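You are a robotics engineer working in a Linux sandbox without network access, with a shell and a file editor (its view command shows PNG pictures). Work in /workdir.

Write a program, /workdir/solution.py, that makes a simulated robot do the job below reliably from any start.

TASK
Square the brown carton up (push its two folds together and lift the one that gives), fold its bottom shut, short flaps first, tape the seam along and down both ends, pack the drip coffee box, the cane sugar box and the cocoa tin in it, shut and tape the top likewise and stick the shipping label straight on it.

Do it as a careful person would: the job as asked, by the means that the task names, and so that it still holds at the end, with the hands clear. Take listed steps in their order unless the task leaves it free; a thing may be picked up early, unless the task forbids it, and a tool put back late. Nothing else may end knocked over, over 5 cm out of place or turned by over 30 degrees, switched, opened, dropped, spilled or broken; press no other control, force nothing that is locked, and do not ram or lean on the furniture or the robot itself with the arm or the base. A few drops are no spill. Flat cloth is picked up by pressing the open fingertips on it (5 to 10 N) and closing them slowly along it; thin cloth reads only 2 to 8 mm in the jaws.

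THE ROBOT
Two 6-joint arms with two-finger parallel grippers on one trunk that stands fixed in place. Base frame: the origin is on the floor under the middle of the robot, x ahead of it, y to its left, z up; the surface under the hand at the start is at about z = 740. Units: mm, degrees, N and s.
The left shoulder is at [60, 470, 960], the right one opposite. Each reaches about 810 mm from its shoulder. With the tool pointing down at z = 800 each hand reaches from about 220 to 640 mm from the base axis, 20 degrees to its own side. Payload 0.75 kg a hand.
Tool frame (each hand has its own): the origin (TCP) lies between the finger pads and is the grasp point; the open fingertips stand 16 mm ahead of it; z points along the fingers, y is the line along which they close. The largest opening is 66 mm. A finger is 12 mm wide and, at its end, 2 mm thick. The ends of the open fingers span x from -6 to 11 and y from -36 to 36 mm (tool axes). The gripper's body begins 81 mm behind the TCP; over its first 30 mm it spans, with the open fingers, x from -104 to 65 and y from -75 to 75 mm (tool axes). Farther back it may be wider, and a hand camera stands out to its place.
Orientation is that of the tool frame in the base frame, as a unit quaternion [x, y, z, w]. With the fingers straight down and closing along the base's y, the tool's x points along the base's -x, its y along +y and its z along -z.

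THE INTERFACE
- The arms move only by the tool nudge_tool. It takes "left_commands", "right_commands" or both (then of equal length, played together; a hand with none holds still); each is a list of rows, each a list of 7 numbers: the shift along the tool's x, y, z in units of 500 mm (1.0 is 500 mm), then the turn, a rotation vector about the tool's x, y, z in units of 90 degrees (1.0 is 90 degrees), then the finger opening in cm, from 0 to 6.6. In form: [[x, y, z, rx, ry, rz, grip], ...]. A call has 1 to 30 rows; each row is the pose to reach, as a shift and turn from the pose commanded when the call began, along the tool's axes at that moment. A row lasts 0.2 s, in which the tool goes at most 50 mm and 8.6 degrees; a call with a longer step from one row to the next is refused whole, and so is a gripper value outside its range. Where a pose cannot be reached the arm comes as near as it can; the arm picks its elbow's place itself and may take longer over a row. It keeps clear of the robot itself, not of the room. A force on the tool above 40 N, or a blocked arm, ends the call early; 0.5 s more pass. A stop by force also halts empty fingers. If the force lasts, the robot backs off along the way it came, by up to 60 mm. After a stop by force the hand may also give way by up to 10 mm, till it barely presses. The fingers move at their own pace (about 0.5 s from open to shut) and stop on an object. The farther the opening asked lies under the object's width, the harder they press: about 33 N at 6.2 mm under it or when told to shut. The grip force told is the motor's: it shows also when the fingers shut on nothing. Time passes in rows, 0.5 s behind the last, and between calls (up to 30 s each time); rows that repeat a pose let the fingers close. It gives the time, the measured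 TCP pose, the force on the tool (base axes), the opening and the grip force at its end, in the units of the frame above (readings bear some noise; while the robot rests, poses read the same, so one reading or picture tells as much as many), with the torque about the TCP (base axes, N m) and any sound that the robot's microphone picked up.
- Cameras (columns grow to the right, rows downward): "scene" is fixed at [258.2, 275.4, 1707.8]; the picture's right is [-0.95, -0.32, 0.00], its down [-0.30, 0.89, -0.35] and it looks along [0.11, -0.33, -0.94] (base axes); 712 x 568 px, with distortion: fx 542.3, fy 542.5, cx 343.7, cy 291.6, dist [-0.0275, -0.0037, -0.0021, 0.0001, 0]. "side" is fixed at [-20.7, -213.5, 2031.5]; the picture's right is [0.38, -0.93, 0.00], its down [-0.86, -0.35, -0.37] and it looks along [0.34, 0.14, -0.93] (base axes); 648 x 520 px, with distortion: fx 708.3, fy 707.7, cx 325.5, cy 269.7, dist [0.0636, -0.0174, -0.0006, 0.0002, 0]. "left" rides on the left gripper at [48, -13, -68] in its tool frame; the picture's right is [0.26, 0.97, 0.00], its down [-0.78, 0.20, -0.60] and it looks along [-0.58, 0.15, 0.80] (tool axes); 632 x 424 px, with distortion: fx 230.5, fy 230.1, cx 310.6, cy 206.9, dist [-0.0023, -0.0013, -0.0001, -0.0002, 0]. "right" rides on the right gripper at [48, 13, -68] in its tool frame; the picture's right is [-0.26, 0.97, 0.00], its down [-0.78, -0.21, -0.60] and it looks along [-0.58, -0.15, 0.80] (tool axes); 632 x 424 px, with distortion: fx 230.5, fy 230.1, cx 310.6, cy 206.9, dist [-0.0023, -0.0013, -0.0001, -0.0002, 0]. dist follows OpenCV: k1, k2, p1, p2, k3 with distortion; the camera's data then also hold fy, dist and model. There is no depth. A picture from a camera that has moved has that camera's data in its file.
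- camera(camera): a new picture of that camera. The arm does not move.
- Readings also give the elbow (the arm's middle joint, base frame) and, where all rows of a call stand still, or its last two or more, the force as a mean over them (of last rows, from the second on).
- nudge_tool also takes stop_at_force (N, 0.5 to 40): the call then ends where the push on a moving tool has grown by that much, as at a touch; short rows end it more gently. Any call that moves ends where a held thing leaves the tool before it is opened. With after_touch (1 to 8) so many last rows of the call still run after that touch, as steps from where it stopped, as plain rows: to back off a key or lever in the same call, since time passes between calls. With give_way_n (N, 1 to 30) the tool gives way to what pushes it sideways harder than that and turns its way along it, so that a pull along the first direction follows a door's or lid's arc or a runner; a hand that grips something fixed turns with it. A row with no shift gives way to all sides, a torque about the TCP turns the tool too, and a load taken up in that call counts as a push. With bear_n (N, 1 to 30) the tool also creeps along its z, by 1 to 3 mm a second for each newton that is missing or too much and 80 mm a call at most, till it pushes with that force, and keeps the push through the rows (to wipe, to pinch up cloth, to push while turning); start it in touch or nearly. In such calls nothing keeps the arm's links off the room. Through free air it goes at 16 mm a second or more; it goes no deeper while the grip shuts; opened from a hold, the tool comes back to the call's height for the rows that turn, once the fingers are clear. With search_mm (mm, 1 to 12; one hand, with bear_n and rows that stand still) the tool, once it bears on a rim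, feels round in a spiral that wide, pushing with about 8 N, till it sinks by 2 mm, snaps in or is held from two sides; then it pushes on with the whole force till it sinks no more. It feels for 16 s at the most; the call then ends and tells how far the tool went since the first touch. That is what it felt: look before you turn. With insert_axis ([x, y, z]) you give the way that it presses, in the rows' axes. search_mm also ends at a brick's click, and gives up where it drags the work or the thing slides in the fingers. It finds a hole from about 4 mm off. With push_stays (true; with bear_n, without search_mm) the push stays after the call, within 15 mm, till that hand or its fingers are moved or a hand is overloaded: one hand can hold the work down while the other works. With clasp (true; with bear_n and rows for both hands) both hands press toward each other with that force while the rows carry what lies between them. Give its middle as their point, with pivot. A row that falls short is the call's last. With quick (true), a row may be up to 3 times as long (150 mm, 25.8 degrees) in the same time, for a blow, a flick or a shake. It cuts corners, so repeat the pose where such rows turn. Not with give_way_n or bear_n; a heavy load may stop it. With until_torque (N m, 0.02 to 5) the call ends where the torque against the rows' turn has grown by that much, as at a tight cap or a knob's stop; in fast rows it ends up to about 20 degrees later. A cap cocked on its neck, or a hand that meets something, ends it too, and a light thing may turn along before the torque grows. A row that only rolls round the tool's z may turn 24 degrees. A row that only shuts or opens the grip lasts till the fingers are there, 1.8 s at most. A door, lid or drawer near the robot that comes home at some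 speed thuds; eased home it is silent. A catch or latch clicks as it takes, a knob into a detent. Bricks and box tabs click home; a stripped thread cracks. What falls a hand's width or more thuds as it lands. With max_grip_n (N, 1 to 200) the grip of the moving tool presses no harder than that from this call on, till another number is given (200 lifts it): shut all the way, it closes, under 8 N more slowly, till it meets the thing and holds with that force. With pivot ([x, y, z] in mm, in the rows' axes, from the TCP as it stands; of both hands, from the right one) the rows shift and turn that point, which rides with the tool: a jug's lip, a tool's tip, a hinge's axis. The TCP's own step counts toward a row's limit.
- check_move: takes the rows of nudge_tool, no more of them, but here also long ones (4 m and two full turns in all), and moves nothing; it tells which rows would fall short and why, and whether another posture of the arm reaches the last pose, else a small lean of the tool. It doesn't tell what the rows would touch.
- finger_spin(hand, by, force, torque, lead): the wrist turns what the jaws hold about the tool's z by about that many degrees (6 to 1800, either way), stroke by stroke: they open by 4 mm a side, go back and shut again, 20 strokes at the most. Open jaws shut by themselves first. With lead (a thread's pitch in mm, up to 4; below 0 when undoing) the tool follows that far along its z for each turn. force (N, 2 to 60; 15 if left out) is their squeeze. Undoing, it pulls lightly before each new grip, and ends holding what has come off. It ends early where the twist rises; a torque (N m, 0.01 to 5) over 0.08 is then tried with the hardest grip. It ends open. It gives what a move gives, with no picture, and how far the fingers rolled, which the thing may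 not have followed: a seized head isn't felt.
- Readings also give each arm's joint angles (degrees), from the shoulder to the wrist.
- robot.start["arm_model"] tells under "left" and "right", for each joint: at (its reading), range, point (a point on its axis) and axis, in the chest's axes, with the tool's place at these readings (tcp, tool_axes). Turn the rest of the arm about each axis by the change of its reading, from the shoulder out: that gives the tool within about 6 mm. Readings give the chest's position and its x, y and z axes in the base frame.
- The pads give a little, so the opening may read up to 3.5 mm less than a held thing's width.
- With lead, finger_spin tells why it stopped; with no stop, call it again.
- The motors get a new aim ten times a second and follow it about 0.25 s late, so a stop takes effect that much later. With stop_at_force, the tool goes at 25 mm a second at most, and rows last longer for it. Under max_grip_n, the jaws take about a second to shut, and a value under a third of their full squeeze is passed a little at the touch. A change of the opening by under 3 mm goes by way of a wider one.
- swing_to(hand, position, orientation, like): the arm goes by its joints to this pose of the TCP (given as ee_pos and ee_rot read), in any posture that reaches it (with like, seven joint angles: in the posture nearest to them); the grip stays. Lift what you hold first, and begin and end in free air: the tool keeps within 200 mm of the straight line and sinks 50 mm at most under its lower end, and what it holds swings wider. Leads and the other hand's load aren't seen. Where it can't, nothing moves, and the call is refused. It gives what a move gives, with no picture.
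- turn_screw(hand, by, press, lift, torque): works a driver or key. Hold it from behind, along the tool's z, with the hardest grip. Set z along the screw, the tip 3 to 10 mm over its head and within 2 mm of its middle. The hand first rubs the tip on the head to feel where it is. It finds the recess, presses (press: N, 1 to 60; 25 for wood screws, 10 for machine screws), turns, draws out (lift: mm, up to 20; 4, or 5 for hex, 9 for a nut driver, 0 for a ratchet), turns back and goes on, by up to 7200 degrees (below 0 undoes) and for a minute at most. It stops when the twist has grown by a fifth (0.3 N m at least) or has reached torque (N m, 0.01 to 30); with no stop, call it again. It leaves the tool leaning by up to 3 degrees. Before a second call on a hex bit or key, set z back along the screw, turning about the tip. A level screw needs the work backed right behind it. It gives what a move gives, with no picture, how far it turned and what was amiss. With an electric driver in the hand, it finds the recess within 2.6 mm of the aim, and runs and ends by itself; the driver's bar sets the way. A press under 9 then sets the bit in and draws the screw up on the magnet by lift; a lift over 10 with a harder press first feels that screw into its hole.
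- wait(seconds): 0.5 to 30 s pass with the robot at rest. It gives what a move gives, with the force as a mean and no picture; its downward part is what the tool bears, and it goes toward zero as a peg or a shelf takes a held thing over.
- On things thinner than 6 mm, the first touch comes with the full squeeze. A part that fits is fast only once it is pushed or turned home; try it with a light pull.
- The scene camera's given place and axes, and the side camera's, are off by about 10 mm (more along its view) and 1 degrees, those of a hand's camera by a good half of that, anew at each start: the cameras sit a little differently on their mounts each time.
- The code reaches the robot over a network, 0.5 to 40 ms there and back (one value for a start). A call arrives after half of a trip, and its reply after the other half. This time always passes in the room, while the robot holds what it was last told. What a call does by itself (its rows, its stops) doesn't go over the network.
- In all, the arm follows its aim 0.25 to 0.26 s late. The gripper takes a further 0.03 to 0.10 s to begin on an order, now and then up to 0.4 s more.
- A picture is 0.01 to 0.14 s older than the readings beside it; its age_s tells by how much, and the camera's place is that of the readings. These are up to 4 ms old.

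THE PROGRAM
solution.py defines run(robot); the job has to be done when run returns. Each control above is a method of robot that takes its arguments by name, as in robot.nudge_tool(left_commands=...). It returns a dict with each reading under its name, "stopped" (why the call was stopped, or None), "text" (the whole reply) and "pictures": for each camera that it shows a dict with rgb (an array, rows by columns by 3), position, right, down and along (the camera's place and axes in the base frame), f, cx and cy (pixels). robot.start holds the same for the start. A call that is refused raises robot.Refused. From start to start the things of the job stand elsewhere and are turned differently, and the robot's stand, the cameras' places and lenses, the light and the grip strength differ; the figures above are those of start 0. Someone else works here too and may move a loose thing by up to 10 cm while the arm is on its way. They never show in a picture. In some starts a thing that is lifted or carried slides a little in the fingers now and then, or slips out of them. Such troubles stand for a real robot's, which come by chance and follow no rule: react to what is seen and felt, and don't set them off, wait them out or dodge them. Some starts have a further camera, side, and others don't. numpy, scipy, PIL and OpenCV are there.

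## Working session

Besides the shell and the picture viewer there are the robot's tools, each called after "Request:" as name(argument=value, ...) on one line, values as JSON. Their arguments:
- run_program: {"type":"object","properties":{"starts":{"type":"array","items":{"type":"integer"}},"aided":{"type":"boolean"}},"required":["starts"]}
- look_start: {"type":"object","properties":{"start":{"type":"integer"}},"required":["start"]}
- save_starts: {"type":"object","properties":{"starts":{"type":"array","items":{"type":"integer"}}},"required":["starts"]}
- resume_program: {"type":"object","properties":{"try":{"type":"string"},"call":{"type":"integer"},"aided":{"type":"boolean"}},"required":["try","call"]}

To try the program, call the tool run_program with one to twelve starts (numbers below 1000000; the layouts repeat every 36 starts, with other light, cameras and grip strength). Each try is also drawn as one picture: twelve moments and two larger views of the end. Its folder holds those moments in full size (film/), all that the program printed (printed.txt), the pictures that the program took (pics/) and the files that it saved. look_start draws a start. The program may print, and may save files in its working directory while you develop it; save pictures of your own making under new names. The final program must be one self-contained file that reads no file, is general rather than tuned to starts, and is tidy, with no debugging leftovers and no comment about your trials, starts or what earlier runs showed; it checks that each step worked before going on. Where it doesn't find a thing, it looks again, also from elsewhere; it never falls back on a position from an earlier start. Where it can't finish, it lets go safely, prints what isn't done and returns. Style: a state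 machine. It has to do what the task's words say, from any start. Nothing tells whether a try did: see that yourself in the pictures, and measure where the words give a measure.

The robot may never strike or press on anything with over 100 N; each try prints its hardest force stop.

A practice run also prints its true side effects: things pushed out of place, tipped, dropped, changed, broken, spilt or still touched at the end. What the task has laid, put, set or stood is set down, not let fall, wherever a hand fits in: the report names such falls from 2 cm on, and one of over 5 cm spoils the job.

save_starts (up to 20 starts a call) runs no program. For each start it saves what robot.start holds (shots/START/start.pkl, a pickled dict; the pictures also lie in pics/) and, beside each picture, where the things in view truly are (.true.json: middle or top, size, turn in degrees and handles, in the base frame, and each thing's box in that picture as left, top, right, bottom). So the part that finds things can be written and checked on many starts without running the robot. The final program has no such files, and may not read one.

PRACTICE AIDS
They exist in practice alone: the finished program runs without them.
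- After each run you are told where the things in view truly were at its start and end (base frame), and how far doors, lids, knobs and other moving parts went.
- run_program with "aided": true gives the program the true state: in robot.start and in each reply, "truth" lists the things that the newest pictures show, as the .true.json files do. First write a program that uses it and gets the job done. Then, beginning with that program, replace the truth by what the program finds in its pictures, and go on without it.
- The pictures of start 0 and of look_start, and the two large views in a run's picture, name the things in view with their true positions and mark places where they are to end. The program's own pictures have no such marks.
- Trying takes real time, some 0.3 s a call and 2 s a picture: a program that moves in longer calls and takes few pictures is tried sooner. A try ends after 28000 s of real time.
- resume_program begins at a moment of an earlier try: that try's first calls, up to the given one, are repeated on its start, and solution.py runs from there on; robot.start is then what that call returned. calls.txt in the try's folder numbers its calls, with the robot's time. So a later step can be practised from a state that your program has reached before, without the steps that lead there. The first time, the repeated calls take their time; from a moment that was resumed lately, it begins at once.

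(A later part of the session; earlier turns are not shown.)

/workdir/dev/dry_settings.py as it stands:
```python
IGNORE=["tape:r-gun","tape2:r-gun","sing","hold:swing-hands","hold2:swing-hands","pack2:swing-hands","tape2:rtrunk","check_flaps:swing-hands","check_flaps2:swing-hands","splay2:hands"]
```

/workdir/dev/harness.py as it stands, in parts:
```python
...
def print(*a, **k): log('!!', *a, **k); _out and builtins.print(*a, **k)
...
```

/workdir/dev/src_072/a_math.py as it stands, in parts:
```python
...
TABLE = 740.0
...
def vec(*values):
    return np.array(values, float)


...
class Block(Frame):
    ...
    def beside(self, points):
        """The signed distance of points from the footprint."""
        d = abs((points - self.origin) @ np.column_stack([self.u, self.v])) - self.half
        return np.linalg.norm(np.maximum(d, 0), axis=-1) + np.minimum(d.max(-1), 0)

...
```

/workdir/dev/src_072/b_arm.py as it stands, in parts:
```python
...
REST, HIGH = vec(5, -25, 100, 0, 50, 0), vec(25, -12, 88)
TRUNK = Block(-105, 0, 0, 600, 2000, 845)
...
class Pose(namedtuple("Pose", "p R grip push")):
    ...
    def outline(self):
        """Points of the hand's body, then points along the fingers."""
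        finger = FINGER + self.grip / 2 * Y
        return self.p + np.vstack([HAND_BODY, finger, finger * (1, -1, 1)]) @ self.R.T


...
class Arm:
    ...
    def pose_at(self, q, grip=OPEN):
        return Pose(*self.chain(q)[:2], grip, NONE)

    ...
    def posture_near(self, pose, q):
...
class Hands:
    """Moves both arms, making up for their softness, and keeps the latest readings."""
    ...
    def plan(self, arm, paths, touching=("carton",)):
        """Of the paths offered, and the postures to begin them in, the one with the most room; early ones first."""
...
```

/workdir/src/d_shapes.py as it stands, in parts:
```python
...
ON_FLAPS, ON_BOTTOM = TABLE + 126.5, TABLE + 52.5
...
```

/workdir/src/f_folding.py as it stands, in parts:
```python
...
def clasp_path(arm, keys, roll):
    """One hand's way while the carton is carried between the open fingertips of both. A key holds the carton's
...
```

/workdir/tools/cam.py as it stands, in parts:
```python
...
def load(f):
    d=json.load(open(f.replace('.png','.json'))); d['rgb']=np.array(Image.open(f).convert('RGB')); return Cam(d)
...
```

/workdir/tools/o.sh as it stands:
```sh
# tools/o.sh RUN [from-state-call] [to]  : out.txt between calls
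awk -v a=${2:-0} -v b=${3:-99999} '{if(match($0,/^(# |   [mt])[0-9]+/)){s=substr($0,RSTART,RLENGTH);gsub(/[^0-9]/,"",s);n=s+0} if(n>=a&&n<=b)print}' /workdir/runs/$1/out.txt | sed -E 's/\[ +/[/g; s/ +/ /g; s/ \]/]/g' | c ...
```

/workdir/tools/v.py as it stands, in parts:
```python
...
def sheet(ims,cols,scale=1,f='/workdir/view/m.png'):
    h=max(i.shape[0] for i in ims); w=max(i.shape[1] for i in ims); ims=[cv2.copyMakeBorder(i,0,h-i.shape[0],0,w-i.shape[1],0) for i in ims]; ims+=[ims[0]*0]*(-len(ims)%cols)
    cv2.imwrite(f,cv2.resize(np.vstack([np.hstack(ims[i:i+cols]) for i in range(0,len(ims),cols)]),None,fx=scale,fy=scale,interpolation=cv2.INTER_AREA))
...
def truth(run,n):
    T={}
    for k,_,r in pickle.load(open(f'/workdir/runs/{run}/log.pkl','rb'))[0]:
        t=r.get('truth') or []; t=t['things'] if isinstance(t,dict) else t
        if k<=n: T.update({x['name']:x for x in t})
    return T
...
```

```bash
cd /workdir && W=150 tools/o.sh 072_start32 40 260 | grep -vE '^ find.*(teal|yellow|white|light)' | head -130
```

```text
# 46 survey t=55 real=95
 = drip coffee box [348.8 42.4] err [3.8 4.4] 1
 = cane sugar box [345.3 155.9] err [3.3 1.9] 0
 find [49] red q 0.94 [512.4 45.7 -0.2] 0.1s
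 find [49] red q 0.91 [508.3 49.8 46.2] 0.2s
 = cocoa tin [512.4 45.7] err [1.4 6.7] -0
 = label [559.2 159.6] err [-2.8 6.6] -0.3
 find [63] red q 0.96 [389.1 -581.8 24.9] 0.1s
 = gun [389.1 -581.8] err [12.4 3.6] -0.1
# 63 clear_table t=73 real=124
 enter 64 left room 12 option [2] [62 3 127 -43 33 77]
 m67 l [312 166 809] e[0 0 0] F[-1 2 2] g66 
 = cane sugar box [347.1 159.3] err [5.1 5.3] -0
 m70 l [348 159 780] e[1 0 0] F[-3 2 1] g62 
 m71 l [346 161 755] e[-1 2 -1] F[1 0 2] g62 
 m72 l [347 161 755] e[0 2 -1] F[-1 0 4] g41 
 STOP 73 in row 10 (left hand): the held thing left the tool; the commanded pose is now the measured 
 m73 l [351 237 860] e[-1 0 0] F[-3 2 0] g0 
!! clear_table: stopped in row 10 (left hand): the held thing left the tool; the commanded pose is now the measured one
# 75 clear_table t=96 real=156
 enter 75 left room 13 option [2] [61 3 128 -43 32 76]
 m78 l [314 170 809] e[0 -1 0] F[-2 3 1] g66 
 = cane sugar box [354.7 163.5] err [5.7 5.5] 0
 m81 l [355 164 780] e[1 0 0] F[-2 2 2] g62 
 m82 l [354 165 756] e[0 2 0] F[0 0 2] g62 
 m83 l [355 166 755] e[0 2 -1] F[0 2 4] g41 
 m84 l [359 356 862] e[-1 1 1] F[2 -3 -2] g41 
 m85 l [359 355 840] e[-1 0 -1] F[-3 2 -1] g41 
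 m86 l [359 356 755] e[-1 1 -1] F[0 0 0] g41 
 m87 l [358 357 755] e[-2 2 -1] F[-1 -1 1] g52 
 m88 l [359 355 860] e[-1 0 -1] F[3 0 0] g66 
# 88 clear_table t=122 real=197
 enter 88 left room 14 option [0] [52 22 91 10 52 -33]
 m91 l [345 64 829] e[0 1 1] F[-3 4 0] g66 
 = drip coffee box [349.9 42.5] err [4.9 4.5] 0
 m94 l [351 43 793] e[1 1 1] F[-2 3 2] g66 
 m95 l [349 44 768] e[0 1 0] F[0 0 2] g66 
 m96 l [349 44 767] e[-1 1 -1] F[0 1 2] g50 
 m97 l [499 356 872] e[-1 1 -1] F[-4 2 -1] g50 
 m98 l [499 355 853] e[-1 0 0] F[-4 0 -1] g50 
 m99 l [499 356 767] e[-1 1 -1] F[0 0 2] g50 
 m100 l [496 357 765] e[-4 2 -3] F[-4 0 2] g62 
 m101 l [499 356 872] e[-1 1 -1] F[3 -1 -1] g66 
# 101 clear_table t=149 real=235
 enter 101 left room 3 option [6] [53 36 73 -29 51 59]
 m103 l [478 51 821] e[0 0 2] F[-5 4 1] g66 
 MOVED 104 cocoa tin [511. 48. 760.] -> [513. 119. 760.]
 find [105] red q 1.00 [519.9 125.4 -0.6] 0.1s
 find [105] red q 0.87 [515.3 120. -40.6] 0.2s
 m106 l [477 49 888] e[0 -2 2] F[5 -5 -2] g66 
 = cocoa tin [519.9 125.4] err [6.9 6.4] 0
 enter 106 left room -7 option [3] [45 45 52 -17 80 80]
 m108 l [505 115 828] e[2 1 2] F[-5 5 0] g66 
 find [110] red q 0.99 [518.7 125.1 -0.6] 0.1s
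 find [110] red q 0.65 [517.7 120.4 -21.4] 0.2s
 = cocoa tin [518.7 125.1] err [5.7 6.1] 0
 m111 l [521 124 792] e[2 -1 2] F[-6 4 1] g66 
 m112 l [520 122 770] e[1 -3 4] F[-3 0 5] g66 
 m113 l [518 120 769] e[-1 -5 3] F[-1 -2 7] g53 
 STOP 114 in row 11 (left hand): the held thing left the tool; the commanded pose is now the measured 
 m114 l [477 202 875] e[0 1 0] F[-3 2 0] g0 
!! clear_table: stopped in row 11 (left hand): the held thing left the tool; the commanded pose is now the measured one
# 115 clear_table t=175 real=281
 enter 115 left room -7 option [3] [45 45 52 -17 80 80]
 m118 l [503 114 830] e[1 0 3] F[-5 4 0] g66 
 find [120] red q 0.52 [535.7 123. -1.1] 0.1s
 find [120] red q 0.90 [533.4 124.2 -80.4] 0.2s
 = cocoa tin [533.4 124.2] err [7.4 7.2] -0
 m121 l [525 110 818] e[-8 -14 14] F[-11 5 11] g60 
 m122 l [527 110 817] e[-6 -15 37] F[-13 2 37] g61 
 m123 l [537 123 819] e[4 -2 15] F[-4 4 -1] g60 
 m124 l [538 125 819] e[3 -4 15] F[7 -6 5] g60 
 m125 l [538 124 818] e[4 -5 38] F[-12 5 35] g60 
 m126 l [536 126 819] e[2 -3 15] F[-1 0 0] g60 
 m127 l [538 125 818] e[6 6 14] F[-7 7 13] g61 
 m128 l [538 125 818] e[6 5 38] F[-14 11 34] g62 
 m129 l [535 115 819] e[2 -5 15] F[-5 4 0] g60 
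!! clear_table: a finger has landed on the cocoa tin
 m130 l [529 118 920] e[-1 -2 1] F[-8 6 -1] g60 
# 132 clear_table t=206 real=325
 enter 132 left room -8 option [2] [28 54 33 17 92 -86]
 m135 l [540 143 841] e[-3 1 0] F[1 0 1] g66 
 find [137] red q 0.00 [533.4 124.2 -80.4] 0.0s
 find [137] red q 0.00 [533.4 124.2 -80.4] 0.0s
 m138 l [543 143 907] e[1 1 7] F[0 -1 -2] g66 
 find [142] red q 0.65 [531.5 122.2 -79.] 0.2s
 find [142] red q 0.35 [535.5 123.7 -80.4] 0.1s
 find [146] red q 0.83 [532. 118.9 -77.5] 0.2s
 find [146] red q 0.61 [536. 117. -80.5] 0.1s
 = cocoa tin [532. 118.9] err [6. 1.9] -0
 enter 146 left room -8 option [2] [29 52 35 17 90 -83]
 m149 l [539 137 841] e[-1 -1 1] F[1 1 2] g66 
 find [151] red q 0.00 [532. 118.9 -77.5] 0.0s
 find [151] red q 0.03 [532.3 119.5 -77.2] 0.0s
 m152 l [542 137 910] e[2 -1 10] F[4 -3 -1] g66 
 find [156] red q 0.83 [531.6 123. -78.1] 0.2s
 find [156] red q 0.48 [536. 125.1 -77.8] 0.1s
 = cocoa tin [531.6 123.] err [5.6 6.] -0
 enter 156 left room -8 option [2] [29 52 37 17 90 -84]
 m159 l [539 141 841] e[0 -1 0] F[0 0 2] g66 
 find [161] red q 0.00 [531.6 123. -78.1] 0.1s
 find [161] red q 0.02 [532.6 118.2 -78.3] 0.0s
 m162 l [541 141 908] e[1 -1 8] F[3 -1 -2] g66 
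 find [166] red q 0.80 [531.9 122.6 -78.] 0.2s
 find [166] red q 0.45 [536.2 124.9 -77.9] 0.1s
 = cocoa tin [531.9 122.6] err [5.9 5.6] -0
 enter 166 left room -8 option [2] [29 52 36 17 90 -84]
 m169 l [538 141 839] e[-2 0 -1] F[-2 2 2] g66 
 find [171] red q 0.02 [531.6 123.4 -87.] 0.0s
 find [171] red q 0.03 [532.7 118.7 -78.4] 0.0s
 m172 l [541 141 906] e[2 0 6] F[0 -2 -1] g66 
 find [176] red q 0.71 [531.9 122.6 -78.6] 0.2s
 find [176] red q 0.41 [536.5 124.9 -78.2] 0.1s
 find [180] red q 0.82 [532. 118.7 -77.3] 0.2s
 find [180] red q 0.64 [536.2 116.6 -77.5] 0.1s
 = cocoa tin [532. 118.7] err [6. 1.7] -0
!! clear_table: the cocoa tin does not stay where it was seen
# 182 clear_table t=274 real=435
 enter 182 left room -8 option [2] [29 52 35 17 90 -83]
 m185 l [538 136 841] e[-1 -1 0] F[0 0 1] g66 
 find [187] red q 0.03 [532.3 121.7 -83.] 0.0s
 find [187] red q 0.03 [532.9 120.7 -76.9] 0.0s
 m188 l [542 138 908] e[2 0 8] F[1 -1 -2] g66 
 find [192] red q 0.79 [531.5 122.8 -77.1] 0.2s
 find [192] red q 0.42 [535.7 124.8 -77.2] 0.1s
 find [196] red q 0.82 [531.9 118.7 -77.3] 0.1s
 find [196] red q 0.64 [535.9 116.6 -77.7] 0.1s
 = cocoa tin [531.9 118.7] err [5.9 1.7] -0
 enter 196 left room -8 option [2] [29 52 36 17 90 -83]
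 m199 l [538 137 840] e[-2 -1 0] F[0 -1 3] g66 
```

```bash
cd /workdir && python3 - <<'E'
exec(open('/workdir/tools/v.py').read())
sheet([cv2.imread(f'runs/072_start32/see_{n:04d}.jpg') for n in (105,110,120,137,142,146)],3,0.8)
for n in (110,113,114,120): print(n,{k:v for k,v in truth('072_start32',n)['cocoa tin'].items() if k in('centre','tilt','yaw')})
print(truth('072_start32',120)['label feeder']); print(truth('072_start32',120)['shipping label'])
E
```

```text
110 {'centre': [513.0, 119.0, 760.0], 'yaw': -73.0, 'tilt': 0}
113 {'centre': [514.0, 116.0, 760.0], 'yaw': -72.0, 'tilt': 0}
114 {'centre': [526.0, 117.0, 767.0], 'yaw': -80.0, 'tilt': 89}
120 {'centre': [526.0, 117.0, 767.0], 'yaw': -80.0, 'tilt': 89}
{'name': 'label feeder', 'centre': [594.0, 159.0, 777.0], 'size': [120.0, 118.0, 75.0], 'yaw': -81.0, 'tilt': 0, 'foot_top_z': [740.0, 815.0]}
{'name': 'shipping label', 'centre': [561.0, 153.0, 815.0], 'size': [64.0, 100.0, 0.0], 'yaw': -81.0, 'tilt': 0, 'foot_top_z': [814.0, 816.0]}
```

View /workdir/view/m.png

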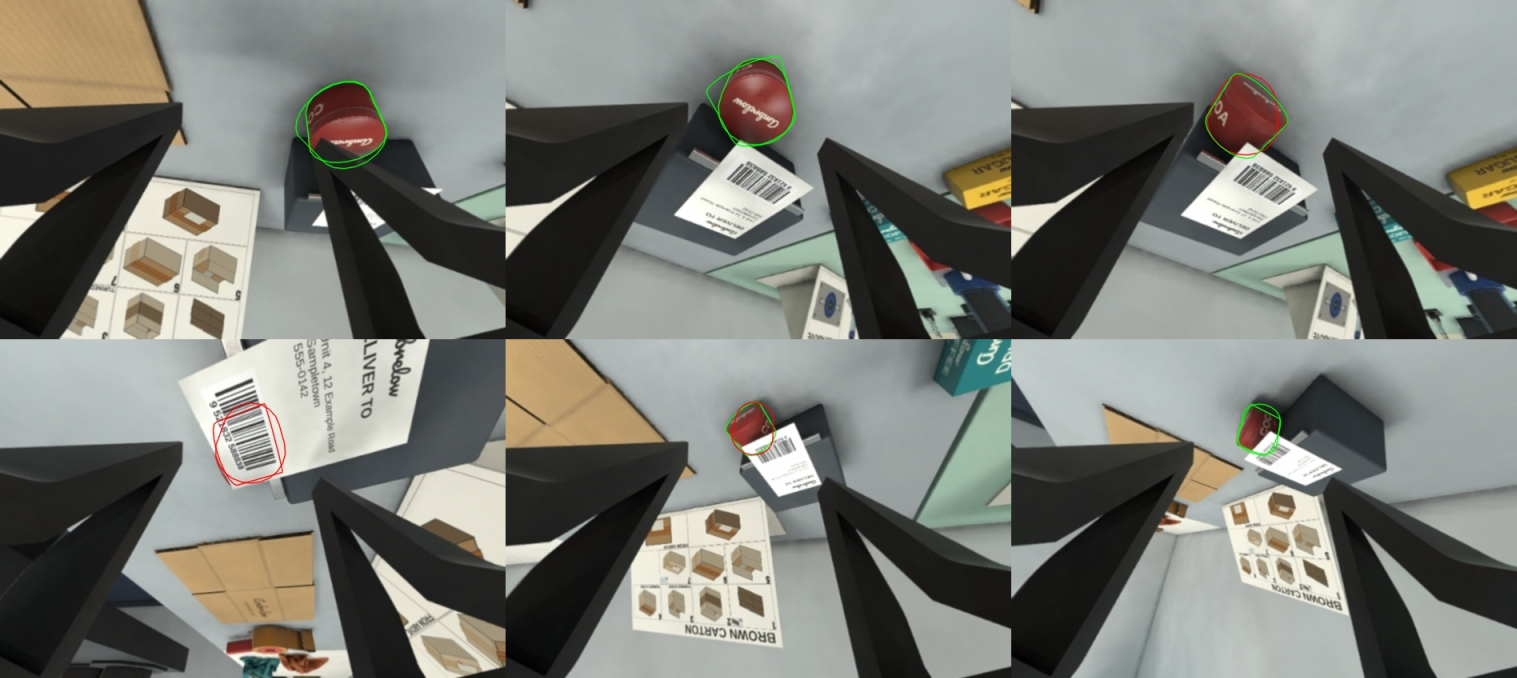

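```bash
cd /workdir && W=150 tools/o.sh 072_start27 137 164 | grep -v SHORT | head -20; cat > dev/t_stand.py <<'E'
exec(open('/workdir/tools/v.py').read()); exec(open('/workdir/src/i_job.py').read())
h=Hands(type('R',(),dict(start=pickle.load(open('shots/0/start.pkl','rb')))))
for a in h.arms: a.q=REST.copy(); a.goal=a.pose_at(REST)
def keys(start,heading,end,pitch=21):
    start=vec(*start); end=vec(*end)
    return [(*start, TABLE + 88, heading, 0, pitch), (*start, TABLE + 183, heading, 0, 7),
                (*(start + end[:2]) / 2, TABLE + 175, (heading + end[2]) / 2, -45, 0),
                (*end[:2], ON_FLAPS + 50, end[2], -90, 3.5), (*end[:2], ON_FLAPS - 1, end[2], -90, 7)]
for roll in (45,-45):
  path=clasp_path(h.left,keys((338,-50),-72.8,(350,-75,-56)),roll); p=h.plan(h.left,[path]); print(roll,p.room)
  q=p.q
  for pose in path:
    q=h.left.posture_near(pose,q); o=pose.outline(); c=np.maximum(TRUNK.beside(o),o[:,2]-845); print(q.round(),c.min().round(),c.argmin(),o[c.argmin()],(o[:9,2].min()-TABLE).round())
for hd in (-68,-75,-85,-95):
  for x in (325,340,355,370,400):
    print(hd,x,[[round(h.plan(a,[clasp_path(a,keys((x,-50),hd,(360,-70,-56)),r)]).room) for a in h.arms] for r in (45,-45)])
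E
python3 dev/t_stand.py; grep -h -A4 stand_up runs/07[02]_*/out.txt runs/060_*/out.txt | grep 'enter.*left' | awk '{printf "%s ",$5}'; python3 - <<'E'
import pickle
d=pickle.load(open('/workdir/runs/072_start27/state_137.pkl','rb'))[0][2]; print(d['flat_place'],d['bottom_place'],d['pack_place'])
E
```

```text
 m137 l [289 124 900] e[2 1 0] F[-1 0 -1] g0 r [400 -222 964] e[1 0 4] F[0 0 -2] g0 
# 137 stand_up t=197 real=310
 m140 l [262 74 1098] e[0 0 0] F[-2 4 -2] g66 
 m145 r [249 -172 1097] e[0 0 -1] F[3 3 2] g66 
 find [142, 147] card q 0.81 [337.5 -48.1 -72.8 88.6] 0.5s
 enter 147 left room -7 option [0] [65 11 142 19 -43 -58]
 enter 149 right room 12 option [0] [16 38 90 60 94 -84]
 find [152] card q 0.87 [347.3 13.4 -162.5 87.4] 0.4s
 m154 l [294 84 854] e[-2 -1 26] F[-2 2 3] g66 r [379 -184 829] e[0 0 1] F[-4 -1 2] g66 
 m156 l [294 84 854] e[-11 28 26] F[0 2 2] g66 r [370 -155 828] e[-1 1 0] F[-2 -2 0] g66 
 m158 l [290 77 858] e[-15 21 30] F[-2 5 0] g66 r [356 -135 830] e[-15 21 2] F[1 -3 1] g66 lw=87
 m159 l [300 75 947] e[-9 25 30] F[-2 2 2] g66 r [374 -130 917] e[-24 24 0] F[-4 -2 3] g66 lw=86
 m160 l [315 67 931] e[-1 30 32] F[-2 3 3] g66 r [412 -119 899] e[-28 28 0] F[1 0 2] g66 lw=86
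 m161 l [320 59 929] e[5 22 63] F[-2 0 19] g64 D53 r [415 -120 870] e[-25 27 5] F[1 -2 6] g66 lw=81
 m162 l [318 58 925] e[2 21 60] F[4 -6 19] g63 D56 r [440 -151 864] e[0 -4 -1] F[-2 -2 3] g66 lw=79
 m163 l [307 84 928] e[5 27 62] F[3 -3 19] g63 D55 r [455 -169 866] e[1 -2 1] F[-5 -1 2] g66 
 m164 l [293 99 1090] e[-3 33 25] F[0 0 -2] g66 r [459 -178 1068] e[-1 -2 3] F[0 0 -2] g66 
# 164 shut t=234 real=368
 find [168, 172] card q 0.51 [318.2 -7.5 24.9 -3.4 4.5 -81.4 -49.2 -2.4 0. 0. 0. -1.5] 1.4s
 find [175, 178] card q 0.40 [318.7 -15.8 10.2 26.1 -13.3 -7.8 25.5 -24.6 -7.4 -10.7 -4.7 -2.4] 1.5s
45 -6.909334261011509
[ 65.  11. 142.  20. -43. -58.] 20.0 26 [215.  139.9 865.3] 140.0
[ 65.  27. 140.  16. -58. -53.] -14.0 1 [181.2 143.4 814.6] 70.0
[ 66.  29. 134.  18. -53. -54.] -5.0 1 [190.1 114.7 814.6] 70.0
[ 66.  29. 134.  18. -53. -54.] -5.0 1 [190.1 114.7 814.6] 70.0
[ 64.  27. 136.  12. -55. -52.] -2.0 1 [193.3 119.5 829.1] 83.0
[ 62.  24. 137.   5. -56. -49.] 2.0 1 [196.8 124.  843.4] 97.0
[ 59.  22. 138.  -1. -57. -46.] 13.0 1 [200.6 128.  857.6] 111.0
[ 57.  20. 138.  -7. -59. -43.] 27.0 1 [204.6 131.6 871.7] 124.0
[ 55.  18. 139. -13. -60. -40.] 41.0 1 [208.9 134.8 885.6] 138.0
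[ 55.  19. 138. -14. -61. -35.] 42.0 26 [237.1 113.2 872.7] 133.0
[ 55.  20. 138. -14. -63. -30.] 37.0 26 [232.3 108.9 874.3] 129.0
[ 55.  21. 138. -14. -64. -25.] 33.0 26 [227.6 104.4 876.4] 126.0
[ 55.  21. 138. -13. -65. -20.] 34.0 26 [222.9  99.9 878.8] 122.0
[ 56.  22. 137. -12. -67. -16.] 37.0 26 [218.5  95.3 881.6] 120.0
[ 56.  23. 137. -11. -68. -11.] 40.0 26 [214.3  90.6 884.7] 118.0
[ 57.  24. 137.  -9. -69.  -7.] 43.0 26 [210.4  85.9 888.1] 116.0
[ 58.  25. 137.  -8. -71.  -3.] 47.0 26 [206.9  81.2 891.7] 115.0
[ 59.  26. 136.  -6. -72.   2.] 42.0 7 [236.5 115.5 854. ] 114.0
[ 60.  25. 136.  -4. -71.   6.] 34.0 7 [229.5 110.4 856.8] 113.0
[ 61.  25. 136.  -2. -70.  11.] 28.0 7 [222.8 105.3 860. ] 113.0
[ 62.  25. 135.  -0. -69.  15.] 22.0 7 [216.5 100.1 863.7] 113.0
[ 63.  25. 135.   2. -68.  19.] 23.0 7 [210.7  94.9 867.8] 114.0
[ 63.  25. 135.   3. -68.  24.] 27.0 7 [205.3  89.9 872.3] 115.0
[ 64.  24. 134.   4. -67.  28.] 32.0 7 [200.4  85.  877.1] 117.0
[ 65.  24. 134.   5. -66.  33.] 29.0 6 [223.8  97.8 859.4] 119.0
[ 65.  24. 134.   6. -65.  38.] 23.0 6 [217.9  92.7 862.1] 122.0
[ 66.  24. 133.   7. -64.  43.] 20.0 6 [212.5  87.8 865.2] 125.0
[ 65.  27. 133.   4. -65.  44.] 18.0 6 [213.4  90.2 850.3] 110.0
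[ 64.  29. 133.   2. -66.  45.] 19.0 7 [190.9  76.7 863.7] 95.0
[ 63.  32. 132.  -0. -67.  45.] 4.0 7 [191.9  79.  848.8] 81.0
[ 63.  32. 132.  -0. -67.  45.] 4.0 7 [191.9  79.  848.8] 81.0
[ 64.  31. 137.   1. -71.  45.] 4.0 7 [177.9  99.7 848.8] 81.0
[ 64.  -9. 134.   2. -28.  44.] 169.0 14 [ 260.4  133.9 1014. ] 281.0
-45 -11.216658513088476
[ 36.  18. 129. -75. -56.  84.] 63.0 7 [244.9 189.8 908.3] 140.0
[ 36.  31. 127. -68. -60.  70.] 48.0 26 [242.9 146.5 889.3] 70.0
[ 39.  33. 122. -67. -57.  73.] 57.0 26 [251.8 117.8 889.3] 70.0
[ 39.  33. 122. -67. -57.  73.] 57.0 26 [251.8 117.8 889.3] 70.0
[ 40.  30. 125. -62. -58.  71.] 54.0 7 [249.3 157.  851.8] 83.0
[ 40.  28. 127. -57. -59.  68.] 49.0 7 [244.4 154.2 865.3] 97.0
[ 41.  25. 130. -52. -60.  66.] 45.0 7 [239.7 151.  878.9] 111.0
[ 43.  23. 132. -46. -61.  64.] 48.0 7 [235.3 147.3 892.5] 124.0
[ 44.  20. 134. -41. -62.  62.] 61.0 7 [231.2 143.1 906.3] 138.0
[ 45.  21. 134. -36. -65.  64.] 55.0 6 [249.9 145.3 876.5] 137.0
[ 47.  22. 135. -32. -67.  67.] 47.0 6 [241.7 138.9 876. ] 129.0
[ 49.  23. 136. -27. -69.  70.] 39.0 6 [233.9 132.4 876.5] 122.0
[ 50.  24. 136. -23. -70.  73.] 33.0 6 [226.5 126.  877.9] 116.0
[ 52.  25. 136. -19. -71.  76.] 35.0 6 [219.7 119.7 880.1] 111.0
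[ 54.  26. 136. -15. -72.  80.] 38.0 6 [213.6 113.6 883.1] 107.0
[ 56.  26. 136. -12. -72.  84.] 42.0 6 [208.1 107.9 886.6] 104.0
[ 57.  26. 136.  -9. -73.  88.] 46.0 6 [203.5 102.6 890.7] 102.0
[ 58.  27. 136.  -7. -73.  92.] 50.0 6 [199.5  97.8 895. ] 100.0
[ 59.  27. 136.  -4. -73.  96.] 44.0 14 [238.9  91.2 850.6] 100.0
[ 61.  27. 136.  -2. -72. 101.] 37.0 14 [232.   85.3 853.3] 101.0
[ 62.  27. 135.   1. -72. 105.] 30.0 14 [225.3  79.3 856.5] 102.0
[ 63.  27. 135.   4. -71. 109.] 24.0 14 [218.8  73.  860.3] 104.0
[ 65.  27. 134.   7. -71. 113.] 16.0 0 [211.3 102.5 847.5] 107.0
[ 66.  27. 134.  10. -70. 117.] 8.0 0 [203.2  95.3 851.2] 111.0
[ 68.  26. 133.  13. -69. 120.] 11.0 0 [195.6  87.9 855.8] 116.0
[ 69.  26. 133.  17. -67. 124.] 16.0 0 [188.3  80.5 861.1] 112.0
[ 71.  26. 132.  20. -65. 127.] 22.0 0 [181.7  73.2 867.1] 107.0
[ 71.  28. 131.  22. -66. 127.] 7.0 0 [180.   71.8 852.3] 93.0
[ 72.  31. 131.  24. -67. 127.] -8.0 0 [178.4  70.4 837.4] 79.0
[ 73.  34. 130.  26. -68. 127.] -18.0 0 [176.8  68.9 822.6] 64.0
[ 73.  34. 130.  26. -68. 127.] -18.0 0 [176.8  68.9 822.6] 64.0
[ 74.  32. 135.  27. -71. 129.] -22.0 0 [162.8  89.6 822.6] 64.0
[ 75.  -6. 132.  46. -37.  99.] 159.0 4 [ 244.8  190.4 1004.4] 264.0
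-68 325 [[-15, 14], [-11, -24]]
-68 340 [[-14, 14], [-11, -24]]
-68 355 [[-6, 14], [-11, -24]]
-68 370 [[1, 11], [-11, -24]]
-68 400 [[2, 6], [-11, -24]]
-75 325 [[-10, 14], [-11, -24]]
-75 340 [[-2, 14], [-11, -24]]
-75 355 [[2, 14], [-11, -24]]
-75 370 [[2, 14], [-11, -24]]
-75 400 [[2, 13], [-11, -24]]
-85 325 [[2, 14], [-11, -24]]
-85 340 [[2, 14], [-11, -24]]
-85 355 [[2, 14], [-11, -24]]
-85 370 [[2, 14], [-11, -24]]
-85 400 [[2, 14], [-11, -24]]
-95 325 [[2, 14], [-11, -24]]
-95 340 [[2, 14], [-11, -24]]
-95 355 [[2, 14], [-11, -24]]
-95 370 [[2, 14], [-11, -24]]
-95 400 [[2, 14], [-11, -24]]
5 5 5 5 5 5 5 5 5 5 -3 5 -7 5 5 5 5 5 5 5 5 5 5 5 5 5 5 5 5 5 5 5 5 5 5 5 5 5 [ 355. -115.  -75.] [378. -55. -56.] [375. -20. -50.]
```

```bash
cd /workdir && cat > dev/t_stand2.py <<'E'
exec(open('/workdir/dev/t_stand.py').read().split('for roll')[0])
for hd in (-62,-68,-75,-85):
  for x in (310,325,340,355):
    print(hd,x,[[round(h.plan(a,[clasp_path(a,keys((x,-50),hd,(378,-55,-56),p),45)]).room) for a in h.arms] for p in (21,30,38)])
E
python3 dev/t_stand2.py; cat tools/dry.py
```

```text
-62 310 [[-20, 12], [-19, 12], [-16, 12]]
-62 325 [[-15, 12], [-16, 12], [-15, 9]]
-62 340 [[-15, 11], [-9, 9], [-11, 6]]
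-62 355 [[-15, 8], [-9, 6], [-4, 2]]
-68 310 [[-15, 12], [-15, 12], [-15, 12]]
-68 325 [[-15, 12], [-9, 12], [-11, 12]]
-68 340 [[-14, 12], [-9, 12], [-4, 12]]
-68 355 [[-6, 12], [-9, 12], [-4, 10]]
-75 310 [[-15, 12], [-9, 12], [-8, 12]]
-75 325 [[-10, 12], [-9, 12], [-4, 12]]
-75 340 [[-2, 12], [-7, 12], [-4, 12]]
-75 355 [[5, 12], [1, 12], [-2, 12]]
-85 310 [[1, 12], [-5, 12], [-4, 12]]
-85 325 [[5, 12], [3, 12], [-1, 12]]
-85 340 [[5, 12], [5, 12], [5, 12]]
-85 355 [[5, 12], [5, 12], [5, 12]]
"""Kinematic dry run of the whole job on the saved layouts: python3 tools/dry.py [-v] layouts..."""
import sys, glob, pickle, random
for f in sorted(glob.glob('/workdir/src/*.py')): exec(compile(open(f).read(), f, 'exec'))
sys.path.insert(0, '/workdir/tools'); from layout import things
np.set_printoptions(precision=0, suppress=True, linewidth=170)
V = '-v' in sys.argv
class Refused(Exception): pass
def dry(s):
    T = things(s % 36); rnd = random.Random(s); W = {}; out = []; worst = {}
    w = T['brown carton inside']; f = Frame(*w['top'][:2], w['yaw']); W['flat'] = vec(*f.at(75, 44)[:2], w['yaw'])
    for n, g in GOODS.items(): t = T[n]; W[g.colour] = vec(*t['centre'][:2], t['yaw'])
    t = T['shipping label']; W['white'] = vec(*t['centre'][:2], wrap(t['yaw'] + 90, 180))
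    t = T.get('red tape gun')
    W['gun'] = vec(*Frame(*t['centre'][:2], t['yaw']).at(141.5 - 230.5, 33.2 - 50.5)[:2], t['yaw']) if t else vec(*Frame(rnd.uniform(390, 535), rnd.uniform(-600, -470), h := rnd.uniform(-10, 33)).at(-89, -17)[:2], h)
    class R: start = pickle.load(open(f'/workdir/shots/{s % 36}/start.pkl', 'rb'))
    R.Refused = Refused; job = Job(R); H = job.hands; G = globals(); H.calls = H.rows = 0
    def note(key, v):
        k = (str(job.state) + ('' if job.scene.on_flaps else '2'), key); worst[k] = min(worst.get(k, 1e9), v)
    def check(arm):
        q = arm.aim(arm.q, arm.goal.push); m = np.minimum(q - LOWEST, HIGHEST - q); note(arm.name[0] + 'J%d' % (m.argmin() + 1), m.min() - 3)
        note(arm.name[0] + 'reach', arm.spare_reach(arm.pose_at(q)) - 3); pts = arm.goal.outline(); note(arm.name[0] + 'table', pts[:9, 2].min() - TABLE - 4)
        note(arm.name[0] + 'trunk', TRUNK.clearance(pts) - 5); note('hands', np.linalg.norm(H.left.goal.outline()[:, None] - H.right.goal.outline(), axis=2).min() - 25)
        note(arm.name[0] + 'D', 60 - norm(arm.pose_at(q).p - arm.goal.p)); note(arm.name[0] + 'sing', abs(q[4]) - 3)
        for n, b in H.blocks.items():
            if n not in ('carton', *H.touch): note(arm.name[0] + '-' + n.split()[-2 if ' box' in n else -1], b.clearance(pts) - 5)
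    def play(todo):
        H.calls += math.ceil(len(todo) / 25); H.rows += len(todo)
        for goals in todo:
            for a, g in goals.items(): q = a.q; a.order = a.advance(g); note(a.name[0] + 'jump', 20 - abs(a.q - q).max())
            for a in goals: check(a)
        return []
    def swing(arm, q):
        H.calls += 1; q0 = arm.q; H.touch = ()
        for t in np.linspace(0, 1, 12):
            arm.q = q0 + (q - q0) * t; arm.goal = arm.pose_at(arm.q, arm.goal.grip); pts = arm.goal.outline()
            for n, b in {**H.blocks, 'trunk': TRUNK}.items(): note(arm.name[0] + 'swing-' + n.split()[-1], b.clearance(pts) - 3)
            note('swing-hands', np.linalg.norm(H.left.goal.outline()[:, None] - H.right.goal.outline(), axis=2).min() - 90)
    H.touch = (); H.play, H.swing, H.wait = play, swing, lambda t: None
    H.where = lambda a: a.goal
    H.tip = lambda a: (p := a.goal.p + a.goal.R @ a.tip) * LEVEL + max(p[2], TABLE) * Z
    H.gap = lambda a: a.goal.grip or (21 if a is H.right and job.state == 'tape' else getattr(H, 'width', 0))
    old_enter = H.enter
    def enter(arm, paths, touching=('carton',)):
        p = H.plan(arm, paths, touching); note(arm.name[0] + 'room', p.room)
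        if V: out.append(f'   {job.state} {arm.name} room {p.room:.0f} opt {[k for k, x in enumerate(paths) if x is p.path]} {p.q}')
        r = old_enter(arm, paths, touching); H.touch = touching; return r
    H.enter = enter
    job.eyes.snap = lambda arm: type('P', (), dict(slack=CAMERA_SLACK, n=0)); job.eyes.calibrate = lambda flat: Sighting(FLAT_CARTON, flat, 1, None); job.eyes.overview = lambda *a: None; job.scene.glance = lambda: None; G['measure_grip'] = lambda *a: np.zeros(4)
    G0 = globals(); G0['tape_contrast'] = lambda *a: np.ones(15); job.scene.in_carton = lambda name: (job.eyes.look(H.left, job.scene.creases.origin, 270, VIEWS[3]) or out.append('   no view'), True)[1]
    job.scene.see_gun_pose = lambda: (job.eyes.look(H.right, job.scene.gun.at(90, 17, GUN_HEIGHT), 370, VIEWS[0]) or out.append('   no gun view'), 'hub up')[1]
    job.eyes.bare[:] = (job.eyes.cells[:, 0] > 250) & (job.eyes.cells[:, 1] < EDGES[s % 36])
    def find(shape, expected, pictures, *a):
        key = 'x' if shape.colour in ('white', 'light') and a[0] == 70 else 'flat' if shape is FLAT_CARTON else 'gun' if shape is LYING_GUN else shape.colour
        return Sighting(shape, W.get(key, expected).astype(float).copy(), 1, None)
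    G['find'] = find; G['fit'] = lambda shape, guess, *a: Sighting(shape, guess, 1, [None])
    def hook(name, before):
        old = getattr(job, name); setattr(job, name, lambda *a, **k: before(old, *a, **k))
    def carry(old, arm, name, ways, target, *a):
        H.width = 2 * job.scene.goods[name].half[1]; r = old(arm, name, ways, target, *a); d = target(); W[GOODS[name].colour] = vec(*d.origin[:2], d.heading)
        if job.state != 'pack' or not a: out.append(f'   {job.state} {arm.name} {name} to {W[GOODS[name].colour]} spare {job.spare_room(Block(*W[GOODS[name].colour], *GOODS[name].size[:2])):.0f}')
        H.carried = getattr(H, 'carried', 0) + 1
        if H.carried > 12: raise RuntimeError('endless carrying')
        return r
    hook('carry', carry)
    def slide_(hands, start, end): SLIDE(hands, start, end); W['flat'] = vec(*end.origin[:2], end.heading)
    G['drag_flat'] = slide_
    def edge(s, axis, sense, keys, expected): s.go(*[k for k in keys if k[1 - axis] < expected + 32])
    TapeRun.roll_to_edge = edge; OLDGO = GO
    TapeRun.go = lambda s, *k, **kw: (GO(s, *k, **kw), setattr(s, 'heard_at', s.key[0]), ['snap'] * (k[-1][2] == 54))[2]
    G['print'] = lambda *a: out.append('   !! ' + ' '.join(map(str, a)))
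    for name, stub in STUBS.items():
        if hasattr(job, name): setattr(job, name, stub)
    job.run(); del G['print']
    bad = [f'{st}:{k}={v:.0f}' for (st, k), v in worst.items() if v < -0.5 and not any(x in f'{st}:{k}' for x in IGNORE)]
    return f'{s} flat {job.flat_place} bot {job.bottom_place} pack {job.pack_place} carried {getattr(H, "carried", 0) - 3} calls {H.calls} rows {H.rows}\n   ' + ' '.join(bad) + ''.join('\n' + o for o in out)
EDGES = pickle.load(open('/workdir/dev/edges.pkl', 'rb'))
SLIDE, GO = drag_flat, TapeRun.go; STUBS = {}; IGNORE = []
exec(open('/workdir/dev/dry_settings.py').read())
if __name__ == '__main__':
    from multiprocessing import Pool
    ss = [int(a) for a in sys.argv[1:] if a[0] != '-'] or range(36)
    with Pool(maxtasksperchild=1) as p:
        for r in p.imap(dry, ss): print(r)
```

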